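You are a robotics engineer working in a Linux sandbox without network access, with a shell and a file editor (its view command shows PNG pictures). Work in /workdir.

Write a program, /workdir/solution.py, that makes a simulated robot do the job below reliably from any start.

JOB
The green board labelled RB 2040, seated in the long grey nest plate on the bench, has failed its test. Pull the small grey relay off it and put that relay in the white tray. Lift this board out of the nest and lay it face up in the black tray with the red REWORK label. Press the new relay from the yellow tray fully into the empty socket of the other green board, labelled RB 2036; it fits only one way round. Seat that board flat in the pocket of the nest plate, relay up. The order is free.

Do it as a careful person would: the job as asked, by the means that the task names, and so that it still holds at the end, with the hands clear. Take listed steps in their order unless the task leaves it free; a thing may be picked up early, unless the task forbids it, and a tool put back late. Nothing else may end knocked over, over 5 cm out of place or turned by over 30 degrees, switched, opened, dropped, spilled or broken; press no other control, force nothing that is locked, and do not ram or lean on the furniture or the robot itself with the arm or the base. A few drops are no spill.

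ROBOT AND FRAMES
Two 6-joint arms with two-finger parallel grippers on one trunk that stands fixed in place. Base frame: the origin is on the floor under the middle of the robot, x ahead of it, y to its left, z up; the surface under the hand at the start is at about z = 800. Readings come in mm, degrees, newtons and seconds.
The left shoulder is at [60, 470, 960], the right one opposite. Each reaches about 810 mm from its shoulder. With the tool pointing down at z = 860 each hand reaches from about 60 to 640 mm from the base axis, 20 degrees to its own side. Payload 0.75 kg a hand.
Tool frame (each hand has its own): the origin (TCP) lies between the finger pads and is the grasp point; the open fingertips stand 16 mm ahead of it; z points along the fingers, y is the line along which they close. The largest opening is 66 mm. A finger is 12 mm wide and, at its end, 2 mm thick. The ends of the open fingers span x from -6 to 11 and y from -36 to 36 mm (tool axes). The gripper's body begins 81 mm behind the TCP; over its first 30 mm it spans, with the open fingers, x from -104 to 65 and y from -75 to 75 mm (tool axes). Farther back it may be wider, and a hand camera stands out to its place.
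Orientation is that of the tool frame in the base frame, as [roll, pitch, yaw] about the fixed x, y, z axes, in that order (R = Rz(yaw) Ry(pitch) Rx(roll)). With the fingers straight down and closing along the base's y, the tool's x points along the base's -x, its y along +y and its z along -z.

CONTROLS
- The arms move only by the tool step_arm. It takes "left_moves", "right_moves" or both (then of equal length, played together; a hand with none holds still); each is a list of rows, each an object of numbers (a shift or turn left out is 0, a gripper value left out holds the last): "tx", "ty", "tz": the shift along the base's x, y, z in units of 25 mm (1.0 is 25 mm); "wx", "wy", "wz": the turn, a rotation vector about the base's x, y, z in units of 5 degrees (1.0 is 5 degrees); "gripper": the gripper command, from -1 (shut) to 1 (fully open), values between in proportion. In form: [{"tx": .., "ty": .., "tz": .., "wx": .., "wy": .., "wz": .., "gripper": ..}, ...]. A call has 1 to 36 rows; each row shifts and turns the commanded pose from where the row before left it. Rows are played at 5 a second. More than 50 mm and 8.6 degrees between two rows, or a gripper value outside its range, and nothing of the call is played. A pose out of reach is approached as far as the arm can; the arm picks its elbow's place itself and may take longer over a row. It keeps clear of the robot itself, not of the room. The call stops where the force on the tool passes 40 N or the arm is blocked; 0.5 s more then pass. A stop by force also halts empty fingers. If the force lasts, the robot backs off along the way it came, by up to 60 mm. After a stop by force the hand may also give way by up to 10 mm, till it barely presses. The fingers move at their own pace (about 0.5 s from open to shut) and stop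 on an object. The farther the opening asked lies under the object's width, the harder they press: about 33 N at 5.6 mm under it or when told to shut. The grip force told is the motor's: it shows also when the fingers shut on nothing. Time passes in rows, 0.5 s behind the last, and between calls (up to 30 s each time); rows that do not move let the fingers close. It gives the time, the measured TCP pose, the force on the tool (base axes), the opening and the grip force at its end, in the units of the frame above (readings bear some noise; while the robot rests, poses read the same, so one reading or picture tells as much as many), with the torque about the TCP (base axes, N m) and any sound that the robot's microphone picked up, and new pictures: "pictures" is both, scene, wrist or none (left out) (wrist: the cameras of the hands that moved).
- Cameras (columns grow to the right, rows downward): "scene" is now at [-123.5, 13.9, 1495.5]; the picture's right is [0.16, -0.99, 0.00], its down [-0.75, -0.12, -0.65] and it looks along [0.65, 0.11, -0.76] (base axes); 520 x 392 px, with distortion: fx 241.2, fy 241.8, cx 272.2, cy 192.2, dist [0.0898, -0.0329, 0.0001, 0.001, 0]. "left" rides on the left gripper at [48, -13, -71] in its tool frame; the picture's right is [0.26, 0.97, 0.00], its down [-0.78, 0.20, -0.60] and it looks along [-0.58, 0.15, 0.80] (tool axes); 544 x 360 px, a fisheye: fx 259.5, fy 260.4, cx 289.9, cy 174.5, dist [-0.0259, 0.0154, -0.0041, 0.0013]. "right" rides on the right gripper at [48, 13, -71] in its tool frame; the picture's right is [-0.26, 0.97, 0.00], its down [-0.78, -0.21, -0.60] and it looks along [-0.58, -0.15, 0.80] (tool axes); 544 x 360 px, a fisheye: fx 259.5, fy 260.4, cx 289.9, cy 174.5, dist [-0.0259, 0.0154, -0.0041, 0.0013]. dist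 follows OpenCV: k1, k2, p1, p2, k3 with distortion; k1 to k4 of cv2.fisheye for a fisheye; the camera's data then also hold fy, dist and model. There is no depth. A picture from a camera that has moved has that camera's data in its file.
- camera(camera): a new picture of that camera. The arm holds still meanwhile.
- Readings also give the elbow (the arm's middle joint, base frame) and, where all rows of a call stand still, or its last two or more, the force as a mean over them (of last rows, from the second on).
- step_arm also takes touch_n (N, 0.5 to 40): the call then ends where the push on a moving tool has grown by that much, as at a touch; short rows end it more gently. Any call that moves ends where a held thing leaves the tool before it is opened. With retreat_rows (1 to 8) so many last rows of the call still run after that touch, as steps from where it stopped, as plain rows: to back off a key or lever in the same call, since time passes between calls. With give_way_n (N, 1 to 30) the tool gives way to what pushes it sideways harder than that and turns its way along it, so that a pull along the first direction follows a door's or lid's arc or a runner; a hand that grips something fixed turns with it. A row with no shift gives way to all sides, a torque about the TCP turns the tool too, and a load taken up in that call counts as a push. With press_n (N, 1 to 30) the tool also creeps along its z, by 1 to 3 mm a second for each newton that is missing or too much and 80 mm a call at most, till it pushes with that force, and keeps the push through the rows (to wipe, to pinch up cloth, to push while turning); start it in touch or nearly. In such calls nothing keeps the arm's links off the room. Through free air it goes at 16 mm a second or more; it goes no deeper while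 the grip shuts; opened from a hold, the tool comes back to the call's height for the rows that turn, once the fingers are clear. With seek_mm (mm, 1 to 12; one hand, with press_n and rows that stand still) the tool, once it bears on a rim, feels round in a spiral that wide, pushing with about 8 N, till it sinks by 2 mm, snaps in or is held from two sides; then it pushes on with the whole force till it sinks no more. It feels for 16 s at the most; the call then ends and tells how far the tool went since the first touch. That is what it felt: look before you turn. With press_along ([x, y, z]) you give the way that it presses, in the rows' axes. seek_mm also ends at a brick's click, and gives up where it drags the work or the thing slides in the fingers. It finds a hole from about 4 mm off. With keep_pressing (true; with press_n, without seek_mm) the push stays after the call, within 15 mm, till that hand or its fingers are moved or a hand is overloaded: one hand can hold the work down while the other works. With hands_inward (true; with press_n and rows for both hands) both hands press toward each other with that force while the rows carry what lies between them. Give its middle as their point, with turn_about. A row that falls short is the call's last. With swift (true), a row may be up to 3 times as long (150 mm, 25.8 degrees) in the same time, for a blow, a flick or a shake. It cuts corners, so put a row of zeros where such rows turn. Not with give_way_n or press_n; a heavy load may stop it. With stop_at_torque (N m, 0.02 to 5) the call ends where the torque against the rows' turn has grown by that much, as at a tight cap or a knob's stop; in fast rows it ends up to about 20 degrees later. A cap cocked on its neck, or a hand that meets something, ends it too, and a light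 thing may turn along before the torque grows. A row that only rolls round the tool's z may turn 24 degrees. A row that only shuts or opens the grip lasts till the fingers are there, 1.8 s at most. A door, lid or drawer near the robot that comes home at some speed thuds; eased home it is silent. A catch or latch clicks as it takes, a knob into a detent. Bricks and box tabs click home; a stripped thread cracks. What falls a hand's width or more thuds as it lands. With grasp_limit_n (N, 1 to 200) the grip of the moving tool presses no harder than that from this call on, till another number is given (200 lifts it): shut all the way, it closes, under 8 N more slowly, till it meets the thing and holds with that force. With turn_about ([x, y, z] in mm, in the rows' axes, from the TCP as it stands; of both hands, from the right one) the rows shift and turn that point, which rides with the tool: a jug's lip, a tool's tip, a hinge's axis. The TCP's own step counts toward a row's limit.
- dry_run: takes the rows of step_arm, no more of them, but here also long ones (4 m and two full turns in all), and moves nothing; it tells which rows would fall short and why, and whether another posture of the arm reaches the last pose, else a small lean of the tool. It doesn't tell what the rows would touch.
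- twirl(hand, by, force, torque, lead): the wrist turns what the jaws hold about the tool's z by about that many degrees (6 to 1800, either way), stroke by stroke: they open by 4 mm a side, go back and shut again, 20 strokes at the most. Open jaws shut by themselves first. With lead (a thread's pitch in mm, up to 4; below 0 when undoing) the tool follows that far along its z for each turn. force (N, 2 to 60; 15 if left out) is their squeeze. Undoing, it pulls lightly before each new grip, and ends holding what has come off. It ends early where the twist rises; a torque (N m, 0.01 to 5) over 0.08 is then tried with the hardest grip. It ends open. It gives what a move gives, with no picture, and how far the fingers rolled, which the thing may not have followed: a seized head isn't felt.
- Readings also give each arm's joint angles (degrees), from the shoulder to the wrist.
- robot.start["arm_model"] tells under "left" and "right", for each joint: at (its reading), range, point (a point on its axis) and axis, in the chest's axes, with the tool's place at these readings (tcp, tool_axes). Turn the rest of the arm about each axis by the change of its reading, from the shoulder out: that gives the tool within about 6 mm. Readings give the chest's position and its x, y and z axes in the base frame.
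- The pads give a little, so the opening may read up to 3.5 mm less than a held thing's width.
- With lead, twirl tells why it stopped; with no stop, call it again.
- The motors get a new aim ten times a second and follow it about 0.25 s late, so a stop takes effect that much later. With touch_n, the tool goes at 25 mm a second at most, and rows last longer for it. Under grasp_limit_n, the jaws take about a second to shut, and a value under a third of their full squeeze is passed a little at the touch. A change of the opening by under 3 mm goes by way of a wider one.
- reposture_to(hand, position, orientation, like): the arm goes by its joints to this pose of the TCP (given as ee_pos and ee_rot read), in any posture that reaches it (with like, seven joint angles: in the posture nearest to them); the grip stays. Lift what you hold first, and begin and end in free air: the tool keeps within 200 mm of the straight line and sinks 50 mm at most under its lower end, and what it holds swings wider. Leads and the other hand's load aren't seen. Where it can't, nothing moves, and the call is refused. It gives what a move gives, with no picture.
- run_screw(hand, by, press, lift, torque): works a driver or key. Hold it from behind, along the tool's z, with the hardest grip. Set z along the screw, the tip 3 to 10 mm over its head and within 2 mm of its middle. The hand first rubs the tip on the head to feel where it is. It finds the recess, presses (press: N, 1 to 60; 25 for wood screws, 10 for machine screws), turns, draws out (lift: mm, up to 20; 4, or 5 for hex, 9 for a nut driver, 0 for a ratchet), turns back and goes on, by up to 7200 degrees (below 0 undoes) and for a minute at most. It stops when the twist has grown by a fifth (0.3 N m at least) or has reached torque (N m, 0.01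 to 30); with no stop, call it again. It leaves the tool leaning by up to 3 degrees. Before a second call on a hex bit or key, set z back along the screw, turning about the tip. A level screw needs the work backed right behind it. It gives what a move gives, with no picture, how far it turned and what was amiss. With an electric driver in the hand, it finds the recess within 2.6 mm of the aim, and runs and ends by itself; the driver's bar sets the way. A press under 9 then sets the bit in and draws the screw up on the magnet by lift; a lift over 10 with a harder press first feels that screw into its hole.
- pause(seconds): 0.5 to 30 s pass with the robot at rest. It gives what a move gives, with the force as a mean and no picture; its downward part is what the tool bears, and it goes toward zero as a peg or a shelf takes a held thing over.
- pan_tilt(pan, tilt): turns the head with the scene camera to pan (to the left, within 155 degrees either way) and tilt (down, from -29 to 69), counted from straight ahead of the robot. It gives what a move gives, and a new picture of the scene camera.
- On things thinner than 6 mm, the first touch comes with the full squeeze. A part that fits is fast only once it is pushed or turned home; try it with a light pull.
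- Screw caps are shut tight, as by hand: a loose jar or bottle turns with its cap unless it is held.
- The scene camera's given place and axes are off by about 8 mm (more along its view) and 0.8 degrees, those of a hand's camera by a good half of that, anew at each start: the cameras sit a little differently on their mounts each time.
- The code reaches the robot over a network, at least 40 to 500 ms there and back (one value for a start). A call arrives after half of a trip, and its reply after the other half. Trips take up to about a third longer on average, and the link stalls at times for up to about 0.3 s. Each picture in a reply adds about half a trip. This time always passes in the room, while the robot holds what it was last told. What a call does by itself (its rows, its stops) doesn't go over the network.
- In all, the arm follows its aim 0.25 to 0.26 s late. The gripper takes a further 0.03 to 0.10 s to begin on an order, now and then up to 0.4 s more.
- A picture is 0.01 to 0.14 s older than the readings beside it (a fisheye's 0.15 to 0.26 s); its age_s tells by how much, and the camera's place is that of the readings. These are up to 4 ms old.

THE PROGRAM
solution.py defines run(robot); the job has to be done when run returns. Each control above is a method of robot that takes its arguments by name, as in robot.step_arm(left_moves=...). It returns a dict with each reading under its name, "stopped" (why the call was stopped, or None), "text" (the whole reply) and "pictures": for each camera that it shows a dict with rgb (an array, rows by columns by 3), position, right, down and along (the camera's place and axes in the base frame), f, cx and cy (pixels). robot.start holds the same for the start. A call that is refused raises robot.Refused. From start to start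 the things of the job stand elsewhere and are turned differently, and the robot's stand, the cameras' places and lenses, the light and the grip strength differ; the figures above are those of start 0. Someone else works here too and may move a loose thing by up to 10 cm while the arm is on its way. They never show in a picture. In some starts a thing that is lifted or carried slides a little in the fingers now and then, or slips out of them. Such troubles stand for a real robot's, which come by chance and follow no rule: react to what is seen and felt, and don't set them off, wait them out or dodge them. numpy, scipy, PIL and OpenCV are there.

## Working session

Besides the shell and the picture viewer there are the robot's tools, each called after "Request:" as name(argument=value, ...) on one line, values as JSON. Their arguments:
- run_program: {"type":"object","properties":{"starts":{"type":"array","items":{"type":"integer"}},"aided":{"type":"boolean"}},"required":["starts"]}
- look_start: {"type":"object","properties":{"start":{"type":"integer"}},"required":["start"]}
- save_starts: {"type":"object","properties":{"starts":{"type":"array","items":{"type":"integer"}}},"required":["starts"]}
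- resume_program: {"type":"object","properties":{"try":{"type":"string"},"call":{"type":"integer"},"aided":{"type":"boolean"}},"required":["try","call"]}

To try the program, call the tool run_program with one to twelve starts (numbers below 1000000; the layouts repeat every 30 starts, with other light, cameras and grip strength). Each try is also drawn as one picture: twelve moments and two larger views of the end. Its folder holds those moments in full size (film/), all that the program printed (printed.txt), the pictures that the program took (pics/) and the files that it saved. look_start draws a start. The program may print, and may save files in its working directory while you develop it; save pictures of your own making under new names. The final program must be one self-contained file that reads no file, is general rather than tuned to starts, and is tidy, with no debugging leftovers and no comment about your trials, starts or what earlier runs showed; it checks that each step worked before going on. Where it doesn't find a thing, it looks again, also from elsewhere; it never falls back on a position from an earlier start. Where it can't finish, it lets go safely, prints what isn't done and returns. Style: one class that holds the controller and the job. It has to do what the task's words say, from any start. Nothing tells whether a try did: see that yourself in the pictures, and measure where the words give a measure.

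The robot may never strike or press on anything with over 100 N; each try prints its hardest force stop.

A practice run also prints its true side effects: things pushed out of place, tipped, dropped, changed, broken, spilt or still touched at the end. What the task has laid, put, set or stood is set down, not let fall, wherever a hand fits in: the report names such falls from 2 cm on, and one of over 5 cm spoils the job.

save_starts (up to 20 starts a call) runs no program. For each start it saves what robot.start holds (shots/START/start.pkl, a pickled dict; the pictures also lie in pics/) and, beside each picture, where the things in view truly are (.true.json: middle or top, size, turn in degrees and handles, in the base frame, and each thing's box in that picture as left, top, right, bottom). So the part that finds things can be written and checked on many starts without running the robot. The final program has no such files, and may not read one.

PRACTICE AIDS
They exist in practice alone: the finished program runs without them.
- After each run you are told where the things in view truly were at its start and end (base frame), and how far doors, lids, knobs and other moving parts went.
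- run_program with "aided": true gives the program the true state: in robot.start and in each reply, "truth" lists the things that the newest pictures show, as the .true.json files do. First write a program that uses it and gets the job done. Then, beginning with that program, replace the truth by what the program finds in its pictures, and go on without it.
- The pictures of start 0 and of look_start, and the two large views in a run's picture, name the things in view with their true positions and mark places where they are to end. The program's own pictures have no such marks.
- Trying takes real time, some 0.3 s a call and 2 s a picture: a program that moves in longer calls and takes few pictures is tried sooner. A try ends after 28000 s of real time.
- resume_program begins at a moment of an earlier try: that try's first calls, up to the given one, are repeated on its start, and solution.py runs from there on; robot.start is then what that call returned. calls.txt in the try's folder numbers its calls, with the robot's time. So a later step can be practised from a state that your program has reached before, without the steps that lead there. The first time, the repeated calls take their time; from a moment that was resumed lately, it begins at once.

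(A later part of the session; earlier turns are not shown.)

```bash
cd /workdir && ls && wc -l src/* && cat build.sh && cat src/p_job.py
```

```text
__pycache__
build.sh
crop.py
dev
mont.py
mounts.py
old
pics
runs
shots
solution.py
src
start0
tab.py
view
  178 src/a_geom.py
   65 src/b_fingers.py
   85 src/c_board.py
   64 src/c_nest.py
  100 src/c_relay.py
   65 src/c_scene.py
  103 src/d_arm.py
   67 src/e_grips.py
  213 src/m_ctrl.py
  242 src/n_look.py
  178 src/o_plan.py
  300 src/p_job.py
    4 src/z_run.py
 1664 total
#!/bin/sh
cd /workdir
if [ "$1" = final ]; then cat src/[a-z]_*.py > solution.py; else cat src/[a-y]_*.py dev/logwrap.py > solution.py; fi
python -c "import solution"
    # ------------------------------------------------------------ handling things

    def reach_down(self, hand, goal):
        """Comes down to the goal. The same move misses alike each time, so a large miss is allowed for in another go."""
        aim = goal
        for tolerance in (1.6, 1.6, np.inf):
            self.move(hand, aim, 3, free=False)
            miss = self.tips(hand) - apply(goal, TIP)
            if abs(miss).max() < tolerance:
                return
            aim = shift(*np.clip(-0.7 * miss, -3, 3)) @ aim
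            self.move(hand, shift(z=13) @ aim, 4, free=False)

    def pick(self, hand, name, grip):
        """Comes down on a thing, looking as it goes, and grips it."""
        width = 2 * abs(grip[:2, 1]) @ self.grips(name)[1]
        planned = self.place[name]
        self.park(OTHER[hand])
        for height in (45, 13):
            goal = shift(z=height) @ self.place[name] @ grip
            if height > 30:
                self.travel(hand, goal, width + 16)
            else:
                self.move(hand, goal, 10)
            if not self.see(hand, name) and tilt_of(planned) < 20:
                raise Trouble(f'{name} does not show under the {hand} hand')
            if apart(planned, self.place[name]) > 20 or turn_between(planned, self.place[name]) > 25:
                raise Trouble(f'{name} is no longer where it was')
        self.forget(name)
        for rise in (0, 1.5, 3):
            self.reach_down(hand, shift(z=rise) @ self.place[name] @ grip)
            in_hand = inv(self.tool(hand)) @ self.place[name]
            self.set_fingers(hand, 0)
            if abs(self.gap(hand) - width) < 2.2:
                self.held[hand] = dict(name=name, pose=in_hand, width=width)
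                return
            self.set_fingers(hand, width + 16)
            self.move(hand, shift(z=13) @ self.tool(hand), 4, free=False)
        raise Trouble(f'the {hand} hand did not get hold of {name}')

    def load_pose(self, hand):
        return self.tool(hand) @ self.held[hand]['pose']

    def bring(self, hand, goal, step, **options):
        """Moves the held thing to this pose."""
        self.move(hand, goal @ inv(self.held[hand]['pose']), step, **options)

    def carry(self, hand, goal):
        """Lifts the held thing and takes it to just above the goal."""
        load = self.held[hand]
        ends = self.carry_way(hand, load['name'], load['pose'], self.load_pose(hand), goal)
        if not ends:
            raise Trouble(f'there is no clear way for {load["name"]}')
        self.move(hand, ends[0], 8)
        self.move(hand, ends[1], 20)

    def take_over(self, name, spot=None):
        """Brings a thing to above its goal or this spot, by way of the bench if need be; gives the hand and the goal."""
        for _ in range(10):
            self.locate(name)
            hand, grip, target, final = self.plan_carry(name, self.goals(name) if spot is None else spot[None])
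            if hand not in self.held:
                if (hand, name) not in self.first_seen:
                    self.inspect(hand, name)
                    continue
                if final and name == NEW_BOARD:
                    self.measure_nest(hand, grip)
                    target = self.place['nest']
                self.pick(hand, name, grip)
            self.carry(hand, target)
            if self.look_over():
                if spot is not None:
                    raise Trouble('things on the bench have been moved')
            elif final:
                return hand, target
            else:
                self.put_down(hand, target)
        raise Trouble(f'{name} does not get nearer to its place')

    def lower(self, hand, goal):
        """Sets the held thing down and tells whether it got there. The arm is soft, so aiming a little low is gentle."""
        self.see_load(hand)
        self.bring(hand, shift(z=10) @ goal, 8)
        self.bring(hand, shift(z=-4) @ goal, 3, free=False)
        return (self.load_pose(hand) - goal)[2, 3] < 8

    def let_go(self, hand):
        load = self.held.pop(hand)
        self.place[load['name']] = levelled(self.tool(hand) @ load['pose'])
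        self.push(hand, 0.5)
        self.set_fingers(hand, load['width'] + 16)
        self.move(hand, shift(z=20) @ self.tool(hand), 5, free=False)
        self.move(hand, shift(z=30) @ self.tool(hand), 15)

    def put_down(self, hand, goal):
        """Sets the held thing down, lets go, and looks where it has come to lie."""
        name = self.held[hand]['name']
        if not self.lower(hand, goal):
            raise Trouble(f'something is in the way of {name}')
        self.let_go(hand)
        if not self.see(hand, name):
            self.inspect(hand, name)

    def fit_into(self, hand, name, seat, offset_of, is_home, clearance):
        """Lowers the held thing onto its seat on a thing again and again, allowing for the last miss, till it goes in."""
        lead = np.zeros(2)
        offset_of(hand, self.see_load(hand))
        self.bring(hand, shift(z=17) @ self.place[name] @ seat, 6)
        offset_of(hand, self.see_load(hand))
        for trial in clearance * SEARCH:
            goal = self.place[name] @ shift(*lead + trial) @ seat
            self.bring(hand, shift(z=12) @ goal, 4, free=False)
            self.bring(hand, shift(z=-3) @ goal, 2, free=False)
            offset = offset_of(hand, self.see_load(hand))
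            if is_home(offset):
                return
            lead = np.clip(lead + 0.7 * (trial - offset[:2, 3]), -4, 4)
        raise Trouble(f'{self.held[hand]["name"]} does not go in')

    # ------------------------------------------------------------ the old board and its relay

    def hold_board(self, hand, hold):
        """Presses the old board down with shut fingers."""
        offset, room = self.way_in(hand, self.place[OLD_BOARD] @ hold, self.tool(OTHER[hand]))
        if room < 8:
            raise Trouble(f'the {hand} hand cannot get past the other')
        self.travel(hand, shift(*offset) @ self.place[OLD_BOARD] @ hold, 30)
        self.way_out[hand] = self.tool(hand)
        self.move(hand, shift(*offset * (0.15, 0.15, 0.35)) @ self.place[OLD_BOARD] @ hold, 12)
        self.see(hand, OLD_BOARD)
        self.move(hand, shift(z=8) @ self.place[OLD_BOARD] @ hold, 5, opening=0)
        self.move(hand, shift(z=-2) @ self.place[OLD_BOARD] @ hold, 2, free=False)
        if self.tips(hand)[2] - self.place[OLD_BOARD][2, 3] > 11:
            raise Trouble(f'the {hand} hand does not get down to the old board')
        self.push(hand, 10)

    def release_board(self, hand):
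        out = self.way_out.pop(hand)
        self.push(hand, 0)
        self.move(hand, shift(*(out - self.tool(hand))[:3, 3] * (0.1, 0.1, 0.3)) @ self.tool(hand), 5, free=False)
        self.move(hand, out, 15)

    def pull_relay(self):
        """Lays the old board where both hands get at it; one holds it down and the other pulls the relay off."""
        spot, puller, grip, hold = self.plan_pull()
        if apart(spot, self.place[OLD_BOARD]) > 1 or turn_between(spot, self.place[OLD_BOARD]) > 1:
            self.put_down(*self.take_over(OLD_BOARD, spot))
        holder = OTHER[puller]
        for hand in (holder, puller):
            if (hand, OLD_BOARD) not in self.first_seen:
                self.inspect(hand, OLD_BOARD)
        self.pick(puller, OLD_BOARD, grip)
        self.hold_board(holder, hold)
        start = self.tool(puller)
        for rise in (22, 36):
            self.move(puller, shift(z=rise) @ start, 2.5, free=False)
            if (self.tool(puller) - start)[2, 3] > 14:
                break
        else:
            raise Trouble('the old relay does not come out')
        relay = self.held[puller]['pose'] @ SEATED
        if 'board' in self.see_load(puller) and norm((self.held[puller]['pose'] @ SEATED - relay)[:3, 3]) < 8:
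            raise Trouble('the old board came up with its relay')
        self.plugged.remove(OLD_BOARD)
        self.held[puller].update(name=OLD_RELAY, pose=relay)
        self.release_board(holder)
        self.forget(OLD_BOARD)
        self.park(holder)

    def remove_old_relay(self):
        if OLD_BOARD in self.plugged:
            self.locate(OLD_BOARD)
        if OLD_BOARD in self.plugged:
            self.pull_relay()
        self.lay_in_tray(OLD_RELAY, 'white')

    def rework_old_board(self):
        self.lay_in_tray(OLD_BOARD, 'black')

    def lay_in_tray(self, name, colour):
        def lies_well():
            place = self.place[name]
            return self.in_tray(colour, place, BOARD_AREA) and tilt_of(place) < 4 if name in BOARDS else self.in_tray(colour, place)

        self.locate(name)
        if self.holder_of(name) or not lies_well():
            self.put_down(*self.take_over(name))
        if not lies_well():
            raise Trouble(f'{name} does not lie well in the {colour} tray')

    # ------------------------------------------------------------ the new relay and its board

    def relay_offset(self, hand, pic):
        """The held relay's pose relative to its seat on the new board, from one picture of both."""
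        self.forget(NEW_BOARD)
        if not self.see(hand, NEW_BOARD, pic):
            raise Trouble('the new board is no longer where it was')
        return inv(self.mount[hand] @ pic['board'] @ SEATED) @ self.held[hand]['pose']

    def press_home(self, hand, offset):
        """Presses the relay down if it has entered the socket, and tells whether it then stands a light pull."""
        if offset[2, 3] > 1.6:
            return False
        self.push(hand, 10)
        self.push(hand, 0)
        self.move(hand, shift(z=8) @ self.tool(hand), 3, free=False)
        return self.relay_offset(hand, self.see_load(hand))[2, 3] < 2.5

    def fit_new_relay(self):
        self.locate(NEW_BOARD)
        if NEW_BOARD in self.plugged:
            return
        hand, _ = self.take_over(NEW_RELAY)
        self.fit_into(hand, NEW_BOARD, SEATED, self.relay_offset, lambda offset: self.press_home(hand, offset), 0.6)
        self.move(hand, shift(z=-10) @ self.tool(hand), 3, free=False)
        self.let_go(hand)
        self.forget(NEW_BOARD)
        self.locate(NEW_BOARD)
        if NEW_BOARD not in self.plugged:
            raise Trouble('the new relay is not fully home')

    def measure_nest(self, hand, grip):
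        """Looks at the pocket, last from the posture in which the board will go in, since the arm's errors depend on it."""
        self.inspect(hand, 'nest')
        self.travel(hand, shift(z=35) @ self.place['nest'] @ grip, WIDE)
        self.see(hand, 'nest')

    def seat_offset(self, hand, pic):
        """The new board's pose relative to the pocket, which is measured anew if its corners show."""
        self.see(hand, 'nest', pic)
        return inv(self.place['nest']) @ (self.load_pose(hand) if hand in self.held else pic['pose'] @ pic['board'])

    def seat_new_board(self):
        if apart(self.place[OLD_BOARD], self.place['nest']) < 100:
            raise Trouble('the old board is still in the nest')
        hand, _ = self.take_over(NEW_BOARD)
        self.fit_into(hand, 'nest', pose(), self.seat_offset, in_pocket, 1.5)
        self.let_go(hand)
        pics = self.inspect(hand, NEW_BOARD, 2)
        if not in_pocket(mean_pose([self.seat_offset(hand, pic) for pic in pics])) or not any('nest' in pic for pic in pics):
            raise Trouble('the new board does not lie flat in the nest')

    # ------------------------------------------------------------ the whole job

    def attempt(self, action, *arguments):
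        """Tells whether the action worked. If it did not, everything is to be looked at anew."""
        try:
            action(*arguments)
            return True
        except (Trouble, self.robot.Refused) as trouble:
            print('Trouble:', trouble)
            self.first_seen.clear()
            self.shunned += [self.tool(hand) for hand in HANDS]
            return False

    def set_aside(self, hand):
        """Lays the held thing back if it is still over where it lay flat, and else on a bare spot nearby."""
        load, here = self.held[hand], self.load_pose(hand)
        name = load['name']
        former = [self.resting(name, self.place[name])] if name in self.place and tilt_of(self.place[name]) < 4 else []
        if not former or apart(former[0], here) > 15:
            spots = np.reshape([*self.free_spots(name), *former], (-1, 4, 4))
            cost = self.carry_costs(hand, name, inv(load['pose'])[None], here[None], spots).ravel()
            if np.isfinite(cost).any():
                self.carry(hand, spots[np.argmin(cost + norm(spots[:, :3, 3] - here[:3, 3], axis=1) / 100)])
        self.lower(hand, self.resting(name, self.load_pose(hand)))

    def clear_hands(self):
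        """Sets down what the hands hold, and takes them away."""
        for hand in sorted(HANDS, key=lambda hand: hand not in self.way_out):
            if hand in self.way_out:
                self.attempt(self.release_board, hand)
            for action in (self.set_aside, self.let_go):
                if hand in self.held:
                    self.attempt(action, hand)
            self.attempt(self.park, hand)

    def work(self):
        steps = {OLD_RELAY: (self.remove_old_relay, 'putting the old relay in the white tray'),
                 OLD_BOARD: (self.rework_old_board, 'laying board RB 2040 in the black tray'),
                 NEW_RELAY: (self.fit_new_relay, 'pressing the new relay into board RB 2036'),
                 NEW_BOARD: (self.seat_new_board, 'seating board RB 2036 in the nest')}
        tries = dict.fromkeys(steps, 0)
        for _ in range(3):
            self.clear_hands()
            if self.attempt(self.survey):
                tries = dict.fromkeys(steps, 5)
                break
        while any(tries.values()):
            self.clear_hands()
            self.attempt(self.look_over)
            name = next((name for name in steps if tries[name] and name not in self.finished), None)
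            if name is None:
                break
            tries[name] -= 1
            if self.attempt(steps[name][0]):
                self.finished.add(name)
        self.clear_hands()
        for name, (_, what) in steps.items():
            print('Done:' if name in self.finished else 'Not done:', what)
```

```bash
cd /workdir && cat src/m_ctrl.py src/n_look.py
```

```text
# ---------------------------------------------------------------- the controller and the job

HANDS = ('left', 'right')
OTHER = dict(left='right', right='left')
PARKED = dict(left=hand_at((250, 450, 1000)), right=hand_at((250, -450, 1000)))
OLD_BOARD, NEW_BOARD, OLD_RELAY, NEW_RELAY = 'board RB 2040', 'board RB 2036', 'the old relay', 'the new relay'
BOARDS = (OLD_BOARD, NEW_BOARD)
RELAY_OF = {OLD_BOARD: OLD_RELAY, NEW_BOARD: NEW_RELAY}
CRUISE = BENCH + 65                                      # fingertips at this height pass over everything
WIDE = 66.0
SEARCH = np.array(3 * [(0, 0)] + [(1, 0), (-1, 0), (0, 1), (0, -1), (1, 1), (-1, -1), (1, -1), (-1, 1)])
SAG = np.array([0, 0.11, 0.1, 0, 0, 0])                  # degrees for each mm that a degree lifts the fingertips
FRICTION = np.array([0.18, 0.1, 0.45, 0.2, 0.3, 0.15])   # degrees by which a moving joint trails its aim
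LOAD_FRICTION = np.array([0, 0.12, 0, 0, 0, 0])
GIVE = np.array([0.5, 0.5, 0.5, 1.0, 1.0, 1.0])          # degrees for each N m


class Trouble(Exception):
    """A step did not work."""


class RelayJob:
    """Drives both arms and does the job."""

    def __init__(self, robot):
        self.robot = robot
        self.now = dict(robot.start)
        chest = np.array(self.now['chest position'], float)
        self.chain = {h: arm_chain(self.now['arm_model'][h], chest) for h in HANDS}
        self.read = {h: self.reading(h) for h in HANDS}
        self.command = {h: self.first_command(h) for h in HANDS}
        self.drift = {h: np.zeros((6, 2)) for h in HANDS}
        self.doubt = {h: np.tile(np.diag([0.3, 0.02]), (6, 1, 1)) for h in HANDS}
        self.offsets = {h: np.zeros(6) for h in HANDS}
        self.sightings = {h: [] for h in HANDS}
        self.given = {h: [] for h in HANDS}
        self.mount = {}
        self.place = {}                     # where each thing was last seen; a relay in a socket has no entry
        self.plugged = {OLD_BOARD}          # the boards that bear a relay
        self.held = {}                      # for each hand that holds a thing: its name, pose in the hand and width
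        self.first_seen = {}                # for each hand and thing: how it first saw the thing since that last moved
        self.finished = set()               # the things that were seen in their final places
        self.shunned = []                   # poses of the hands at which something went wrong
        self.way_out = {}                   # for a hand that is close to the other: the pose it came from
        self.bare = np.zeros((len(BENCH_X), len(BENCH_Y)), np.float32)      # 1 where nothing lies on the bench
        self.skew = np.zeros(3)             # what the head's camera is off by

    # ------------------------------------------------------------ where the hands are

    def reading(self, hand):
        turn = Rotation.from_euler('xyz', self.now[hand + '_ee_rot'], degrees=True).as_matrix()
        return pose(turn, self.now[hand + '_ee_pos'])

    def first_command(self, hand):
        """A hand that points nearly down has sagged a little from a command to point straight down."""
        read = self.read[hand]
        upright = flat(*read[:3, 3] + [0, 0, 5], yaw_of(read) + 180) @ DOWN
        return upright if norm(between(read, upright)[3:]) < 4 else read

    def gap(self, hand):
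        return self.now[hand + '_finger_gap']

    def motor_angles(self, hand):
        return inverse(self.chain[hand], self.read[hand])

    def angles(self, hand):
        return self.motor_angles(hand) + self.offsets[hand]

    def tool(self, hand):
        """The tool's true pose, as far as it is known."""
        return forward(self.chain[hand], self.angles(hand))[0]

    def tips(self, hand):
        return apply(self.tool(hand), TIP)

    def calibrated(self, hand):
        return len(self.sightings[hand]) >= 3

    def calibrate(self, hand):
        """Fits the joints' offsets so that the boards that this hand saw lie flat, low and still."""
        chain, sightings = self.chain[hand], self.sightings[hand]
        groups = np.array([s['group'] for s in sightings])
        spread = np.array([s['spread'] for s in sightings])[:, None] * [0.8, 0.8, 0.8, 0.4, 0.4, 0.15]

        def misses(change):
            boards = [forward(chain, s['angles'] + self.offsets[hand] + change)[0] @ s['board'] for s in sightings]
            miss = np.array([between(s['about'], b) for s, b in zip(sightings, boards)])
            for group in set(groups):
                miss[groups == group] -= miss[groups == group].mean(0) * [0.95, 0.95, 0, 0, 0, 1]
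            miss[:, 2] -= 0.9 * miss[:, 2].mean()
            return (miss / spread).ravel()

        def prior(change):
            return (self.offsets[hand] + change) / [0.8, 0.6, 0.9, 2.5, 1.5, 3.0] / 3

        self.offsets[hand] = self.offsets[hand] + solve(misses, 6, 3.0, prior, 5)

    # ------------------------------------------------------------ moving

    def send(self, hand, commands, opening=None):
        """Plays commanded poses as rows; gives the reason if the robot stopped them."""
        rows, poses = [], [self.command[hand]]
        for command in commands:
            step = between(poses[-1], command)
            parts = int(max(norm(step[:3]) / 48, norm(step[3:]) / 8.3)) + 1
            values = np.r_[step[:3] / 25, step[3:] / 5] / parts
            for _ in range(parts):
                rows.append(dict(zip(('tx', 'ty', 'tz', 'wx', 'wy', 'wz'), values.tolist())))
                poses.append(moved(poses[-1], step / parts))
        if opening is not None:
            rows[0]['gripper'] = float(np.clip(2 * opening / WIDE - 1, -1, 1))
        for first in range(0, len(rows), 36):
            self.now = self.robot.step_arm(**{hand + '_moves': rows[first:first + 36]})
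            self.read = {h: self.reading(h) for h in HANDS}
            stopped = self.now['stopped']
            row = re.search(r'row (\d+)', stopped or '')
            self.command[hand] = poses[:first + (int(row[1]) if row else 36) + 1][-1]
            if stopped:
                halted = OTHER[hand] if f'({OTHER[hand]} hand)' in stopped else hand
                self.command[halted] = self.read[halted]
                return stopped
            if any('out of reach' in key for key in self.now):
                self.command[hand] = self.aim(hand, self.angles(hand))
                return 'out of reach'
        return None

    def aim(self, hand, angles, ways=0.0, force=(0, 0, 0)):
        """The command that brings the joints to these angles when they come these ways (-1 to 1) and push so."""
        slopes = forward(self.chain[hand], angles)[1]
        bias, extra = self.drift[hand].T
        friction = FRICTION + LOAD_FRICTION * abs(slopes[2])
        lead = SAG * slopes[2] + bias + np.clip(friction + extra, 0.5 * friction, 1.7 * friction) * ways
        lead = lead + GIVE * np.degrees(slopes.T @ force) / 1000
        return forward(self.chain[hand], angles - self.offsets[hand] + lead)[0]

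    def learn(self, hand, miss, ways, travel):
        """A Kalman step on each joint's bias and friction, from how far short of its aim it came to rest."""
        for joint, doubt in enumerate(self.doubt[hand]):
            doubt += np.diag([0.002 + 0.004 * min(travel, 40), 0.0002 + 0.0002 * min(travel, 40)])
            effect = np.array([1, ways[joint]])
            gain = doubt @ effect / (effect @ doubt @ effect + (0.02 if abs(ways[joint]) > 0.9 else 0.3))
            self.drift[hand][joint] += gain * np.clip(miss[joint], -2, 2)
            doubt -= np.outer(gain, effect @ doubt)

    def follow(self, hand, path, free=True, **options):
        """Follows rows of joint angles, leading each joint by its friction; in free air it learns from the miss."""
        last = np.clip((path[-1] - path[max(0, len(path) - 4)]) / 0.08, -1, 1)
        ways = np.r_[np.clip((path[2:] - path[:-2]) / 0.08, -1, 1), [last]]
        aims = [self.aim(hand, path[0], 0.8 * ways[0])] + [self.aim(hand, *row) for row in zip(path[1:], ways)]
        stopped = self.send(hand, aims + [aims[-1]] * 2 + [self.aim(hand, path[-1], 0.2 * last)], **options)
        if free and not stopped:
            self.learn(hand, path[-1] - self.angles(hand), last, abs(path[-1] - path[0]).max())
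        return stopped

    def move(self, hand, goal, step=40.0, **options):
        """Takes the fingertips straight to the goal. The joints' friction can set off a stop, so it tries twice."""
        for pace in (step, step / 2):
            path = straight_path(self.chain[hand], self.tool(hand), goal)
            if path is None:
                raise Trouble(f'the {hand} hand cannot reach {np.round(goal[:3, 3])}')
            stopped = self.follow(hand, paced(self.chain[hand], path, pace), **options)
            self.check_grip(hand)
            if not stopped or not options.get('free', True):
                return
        raise Trouble(f'the {hand} arm was stopped: {stopped}')

    def push(self, hand, newtons):
        """Builds up a downward push from where the hand rests, and keeps it; with zero, it eases off."""
        angles = self.angles(hand)
        self.send(hand, [self.aim(hand, angles, 0, (0, 0, -newtons * share)) for share in (0.3, 0.55, 0.8, 1, 1)])

    def set_fingers(self, hand, opening):
        self.send(hand, [self.command[hand]] * 3, opening)

    def check_grip(self, hand):
        load = self.held.get(hand)
        if load and self.gap(hand) < load['width'] - 6:
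            self.place[load['name']] = self.resting(load['name'], self.tool(hand) @ self.held.pop(hand)['pose'])
            raise Trouble(f'{load["name"]} slipped out of the {hand} hand')

    def travel(self, hand, goal, opening=None):
        """Takes an empty hand to the goal by the first of several ways that is clear."""
        chain, start, obstacles = self.chain[hand], self.tool(hand), self.obstacles()

        def raised(tool, height):
            return shift(z=max(0.0, height - apply(tool, TIP)[2])) @ tool

        def leg(a, b):
            path = straight_path(chain, a, b)
            return np.linspace(inverse(chain, a), inverse(chain, b), 81) if path is None else path

        ways = [[raised(start, h), *via, raised(goal, h)]
                for via in ([], [PARKED[hand]]) for h in (CRUISE, CRUISE + 50, CRUISE + 120)]
        for way in [[]] + ways:
            stops = [start, *way, goal]
            legs = [leg(a, b) for a, b in zip(stops, stops[1:]) if not np.allclose(a, b)]
            tools = np.array([forward(chain, angles)[0] for path in legs for angles in path[::4]])
            tips = ball_places(tools, TIP[None])[:, 0]
            astray = norm(tips[:, None, :2] - tips[[0, -1], :2], axis=2).min(1) > 15
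            room = np.array([self.room(hand, tools, obstacles), self.elbow_room(hand, tools) - 35])
            needed = np.minimum(15, room[:, [0, -1]].min(1) - 3)
            if np.all(room.min(1) > needed) and not np.any(astray & (tips[:, 2] < CRUISE - 20)):
                rows = np.concatenate([legs[0][:1]] + [paced(chain, path, 35.0)[1:] for path in legs])
                stopped = self.follow(hand, rows, opening=opening)
                if stopped and norm(self.tips(hand) - tips[-1]) > 60:
                    raise Trouble(f'the {hand} arm was stopped: {stopped}')
                return self.move(hand, goal, 8, opening=opening) if stopped else None
        raise Trouble(f'the {hand} hand has no clear way to {np.round(goal[:3, 3])}')

    def park(self, hand):
        if norm(between(self.tool(hand), PARKED[hand])) > 25:
            self.travel(hand, PARKED[hand])

    # ------------------------------------------------------------ looking with the head

    def head_picture(self):
        """A picture of the head's camera, with the arms and their loads masked."""
        pic = dict(self.robot.camera(camera='scene')['pictures']['scene'])
        pic['pose'] = shift(*-self.skew) @ given_pose(pic)
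        pic['open'] = np.ones(pic['rgb'].shape[:2], np.float32)
        for hand in HANDS:
            tool, balls = self.tool(hand), hand_balls(hand)
            joints = self.chain[hand]['shoulder'], self.now[hand + '_elbow'], apply(tool, (0, 0, -self.chain[hand]['hand']))
            parts = list(zip(ball_places(tool, balls), balls[:, 3] + 15))
            parts += [(point, 50) for a, b in zip(joints, joints[1:]) for point in np.linspace(a, b, 9)]
            if hand in self.held and self.held[hand]['name'] in BOARDS:
                parts += [(point, 12) for point in apply(tool @ self.held[hand]['pose'], BOARD_AREA)]
            for point, radius in parts:
                seen = apply(inv(pic['pose']), point)
                centre = tuple(np.round(project(pic, seen)).astype(int).tolist())
                cv2.circle(pic['open'], centre, int(pic['f'] * radius / max(seen[2], 100)) + 1, 0, -1)
        pic['colours'] = colour_maps(pic)
        return pic

    def head_views(self):
        """Pictures of the bench, first as the head stands and then from other angles."""
        yield self.head_picture()
        for pan in (5, 35, -30, 10):
            self.robot.pan_tilt(pan=pan, tilt=52)
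            yield self.head_picture()

    def survey(self):
        """Finds the trays and both boards. The nest lies behind the trays, so its board is the farther one."""
        for pic in self.head_views():
            found = {colour: best_outlines(*outline_scores(pic, colour)) for colour in OUTLINES}
            if all(found[colour] and found[colour][0][1] > 0.52 for colour in TRAYS) and len(found['green']) > 1:
                break
        else:
            raise Trouble('the three trays and the two boards are not all in view')
        self.place.update({colour: found[colour][0][0] for colour in TRAYS})
        loose, nested = sorted((place for place, _ in found['green'][:2]), key=lambda place: place[0, 3])
        self.place[NEW_BOARD] = shift(z=BOARD_THICK) @ loose
        eye = pic['pose'][:3, 3] - nested[:3, 3]
        guess = self.place[OLD_BOARD] = self.place['nest'] = shift(*eye * (NESTED - BENCH) / eye[2]) @ nested
        self.locate(OLD_BOARD)
        if OLD_BOARD not in self.plugged:
            raise Trouble('the board in the nest shows no relay')
        change = np.r_[(self.place[OLD_BOARD] - guess)[:2, 3], 0]
        self.skew = self.skew - change
        for name in (*TRAYS, NEW_BOARD):
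            self.place[name] = shift(*change) @ self.place[name]
        self.place['nest'] = self.place[OLD_BOARD]
        self.place[NEW_RELAY] = self.resting(NEW_RELAY, self.place['yellow'])

    def has_moved(self, name, scores, yaws):
        """Tells from the scores of its outline whether a tray or a board has moved, and notes where to."""
        before, others = self.place[name], [self.place[other] for other in BOARDS if other != name and name in BOARDS]
        nearby = [(place, score) for place, score in best_outlines(scores, yaws)
                  if apart(place, before) < 140 and all(apart(place, other) > 50 for other in others)]
        stayed = at_places(ndimage.maximum_filter(scores, 17 if name in BOARDS else 7), before[None, :3, 3])[0]
        if not nearby or nearby[0][1] < max(0.45, stayed + 0.08):
            return False
        yaw = yaw_of(before) + wrap(yaw_of(nearby[0][0]) - yaw_of(before), 180)
        change = flat(*nearby[0][0][:2, 3], before[2, 3], yaw) @ inv(before)
        contents = [thing for thing in (*BOARDS, OLD_RELAY, NEW_RELAY)
                    if name in TRAYS and thing in self.place and self.in_tray(name, self.place[thing])]
        for thing in [name] + contents:
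            self.place[thing] = change @ self.place[thing]
            self.forget(thing)
        return True

    def look_over(self):
        """Notes the new places of trays and boards that have been moved; tells whether there are any."""
        pic = self.head_picture()
        self.bare = np.where(top_view(pic, pic['open'], 0) > 0.99, top_view(pic, pic['colours']['bare'], 0), self.bare)
        scores = {colour: outline_scores(pic, colour) for colour in OUTLINES}
        return any([self.has_moved(name, *scores[name if name in TRAYS else 'green'])
                    for name in (*TRAYS, *BOARDS) if not self.holder_of(name)])

    def forget(self, name):
        """Notes that a thing has to be looked at anew."""
        self.finished.discard(name)
        for hand in HANDS:
            self.first_seen.pop((hand, name), None)

    # ------------------------------------------------------------ looking with the hands

    def picture(self, hand):
        """A picture of the hand's camera, with the camera's true pose and the part not hidden by the fingers."""
        pic = dict(self.robot.camera(camera=hand)['pictures'][hand])
        camera = given_pose(pic)
        self.given[hand].append(inv(self.reading(hand)) @ camera)
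        self.read[hand] = camera @ inv(mean_pose(self.given[hand]))
        if hand in self.mount:
            pic['open'] = open_view(pic, self.mount[hand], self.gap(hand))
            pic['pose'] = self.tool(hand) @ self.mount[hand]
        return pic

    def find_mount(self, hand):
        """Measures how the camera sits to the fingers; that needs something bright behind them."""
        pic = self.picture(hand)
        mount, share = fit_mount([(pic, self.gap(hand))], mean_pose(self.given[hand]))
        if share > 0.75:
            self.mount[hand] = mount
        return share > 0.75

    def viewpoints(self, hand, place):
        """Takes the hand to one good view of a thing's top after another, each unlike those before."""
        point = place[:3, 3]
        self.park(OTHER[hand])
        for yaw, x in ((0, 0), (-50, 40), (50, 40), (0, 80)):
            if hand not in self.mount:
                self.travel(hand, shift(x, 0, -x) @ PARKED[hand] @ spin(z=yaw), WIDE)
                self.find_mount(hand)
        if hand not in self.mount:
            raise Trouble(f'the {hand} camera does not show the fingers clearly')
        views = np.array([flat(*point, yaw) @ hand_at((-back, 0, max(high, CRUISE - point[2])), 0, lean) for yaw, lean, back, high
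                          in grid(np.arange(0, 360, 20), (-42, -28, -14, 0, 15), (0, 30, 60, 90), (50, 90))])
        cameras = views @ self.mount[hand]
        sight = point - cameras[:, :3, 3]
        distance = norm(sight, axis=1)
        aside = np.degrees(np.arccos((sight * cameras[:, :3, 2]).sum(1) / distance))
        slant = np.degrees(np.arccos(-sight @ place[:3, 2] / distance))
        cost = self.strain(hand, views, self.obstacles()) + excess(aside, 18) + excess(slant - 35, 12) + excess(distance - 150, 30)
        for _ in range(7):
            if np.isinf(cost.min()):
                return
            view = views[np.argmin(cost + turn_between(views, self.tool(hand)) / 100)]
            cost += 4 * np.exp(-(turn_between(views, view) / 35) ** 2) + 20 * (turn_between(views, view) < 1)
            self.travel(hand, view, WIDE)
            yield

    def inspect(self, hand, name, count=1):
        """Goes and looks at a thing till it has seen it count times, and the arm is calibrated."""
        pics = []
        for _ in self.viewpoints(hand, self.place[name]):
            pic = self.picture(hand)
            if self.see(hand, name, pic):
                pics.append(pic)
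            if len(pics) >= count and (name not in BOARDS or self.calibrated(hand)):
                break
        if not pics:
            raise Trouble(f'{name} is not to be seen near {np.round(self.place[name][:2, 3])}')
        return pics

    def locate(self, name):
        """Makes sure that a thing has been seen since it last may have moved; of a board, also what its socket holds."""
        if self.holder_of(name) or any((hand, name) in self.first_seen for hand in HANDS):
            return
        pics = self.inspect(self.nearest_hand(self.place[name]), name, 3 if name in BOARDS else 1)
        if name in BOARDS:
            heights = [height for height, match in map(relay_height, pics) if match > 0.8]
            if heights and abs(np.median(heights)) < 1.0:
                self.plugged.add(name)
                self.place.pop(RELAY_OF[name], None)
            elif name in self.plugged:
                self.plugged.remove(name)
                self.place[RELAY_OF[name]] = self.place[name] @ SEATED
                self.forget(RELAY_OF[name])

    def see(self, hand, name, pic=None):
        """Measures where a lying thing is; tells whether it is in view."""
        finder = self.see_board if name in BOARDS else self.see_nest if name == 'nest' else self.see_relay
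        return finder(hand, name, pic or self.picture(hand))

    def see_nest(self, hand, name, pic):
        guess = inv(pic['pose']) @ self.place[name]
        seen = fit_guides(pic, guess, 6, 3)
        if seen is None and 'board' not in pic:
            seen = fit_guides(pic, search_marks(pic, PROBES, probe_dots(pic), guess, 120, 40, 1.5, 34)[0], 9, 3)
        if seen is not None:
            pic['nest'], self.place[name] = seen, levelled(pic['pose'] @ seen)
        return seen is not None

    def see_board(self, hand, name, pic):
        other = self.place[BOARDS[name == OLD_BOARD]]
        leaning = [self.resting(name, self.place[name]) @ shift(z=10) @ lean for lean in leans(15)]
        searches = [(self.place[name], *reach) for reach in ((8, 5), (40, 180), (120, 180))]
        for guess, radius, swing in searches + [(guess, 60, 60) for guess in leaning]:
            seen, count = search_board(pic, inv(pic['pose']) @ guess, radius, swing)
            board = pic['pose'] @ seen
            if count >= (11 if radius < 10 else 14) and apart(board, other) > 50:
                break
        else:
            return False
        pic['board'], rest, trusted = seen, self.resting(name, board), self.calibrated(hand)
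        level = tilt_of(board) < 3 and abs(board[2, 3] - rest[2, 3]) < 8 if trusted else tilt_of(self.place[name]) < 3
        first = self.first_seen.get((hand, name))
        if not first or apart(board, self.place[name]) > (6 if trusted else 25):
            first = dict(group=len(self.given[hand]), about=rest if level or trusted else self.place[name])
        if level or not trusted:
            self.sightings[hand].append(dict(first, spread=1 if count > 17 else 2, angles=self.motor_angles(hand),
                                             board=self.mount[hand] @ seen))
            self.calibrate(hand)
            board = self.tool(hand) @ self.mount[hand] @ seen
        self.place[name], self.first_seen[hand, name] = levelled(board) if level else board, first
        return True

    def see_relay(self, hand, name, pic):
        """Looks for the relay's print nearby and then farther off. One that fell may lean, or lie on a side or an end."""
        others = [self.place[board] @ SEATED for board in self.plugged]
        others += [self.place[other] for other in RELAY_OF.values() if other != name and other in self.place]

        def search(about, radius, tips):
            found = []
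            for tip in tips:
                turns = [spin(z=yaw) @ tip for yaw in range(0, 360, 5)]
                found += search_relays(pic, inv(pic['pose']) @ levelled(about), radius, turns, 3 + radius // 10)
            found = [(seen, match) for seen, match in found
                     if match > 0.86 and all(apart(pic['pose'] @ seen, other) > 12 for other in others)]
            return max(found, key=lambda fit: fit[1] - 0.2 * body_light(pic, fit[0]), default=None)

        guess, upright, tipped = self.place[name], [pose()], leans(90)
        tiles = [(shift(*corner) @ guess, 32, tipped) for corner in grid((0, 60, -60), (0, 60, -60), [-3])]
        for about, radius, tips in [(guess, 12, upright + tipped), (guess, 110, upright)] + tiles:
            fit = search(about, radius, tips)
            if fit and radius > 12:
                fit = search(pic['pose'] @ fit[0], 4, upright + tipped)
            if fit:
                self.place[name] = pic['pose'] @ fit_lean(pic, *fit, (1, 1))[0]
                self.first_seen[hand, name] = dict(about=self.place[name])
                return True
        return False

    def see_load(self, hand):
        """Measures how the held thing lies in the fingers; gives the picture."""
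        pic, load = self.picture(hand), self.held[hand]
        guess = inv(self.mount[hand]) @ load['pose']
        if load['name'] in BOARDS:
            for lean in [pose()] + leans(10) + leans(22):
                seen, count = search_board(pic, guess @ SEATED @ lean @ inv(SEATED), 10, 7.5)
                if count >= 10:
                    load['pose'], pic['board'] = self.mount[hand] @ seen, seen
                    break
        else:
            axis, best = load['pose'][1, :3], (guess, 0.8)          # a relay may pivot between the pads
            for pivot in (0, 10, -10, 20, -20, 30, -30):
                turns = [spin(z=yaw) @ spin(*pivot * axis) for yaw in range(-10, 11, 5)]
                fits = [fit_lean(pic, *fit, axis[:2]) for fit in search_relays(pic, guess, 8, turns, 2)]
                best = max([best] + fits, key=lambda fit: fit[1])
                if best[1] > 0.93:
                    break
            load['pose'] = self.mount[hand] @ best[0]
        return pic
```

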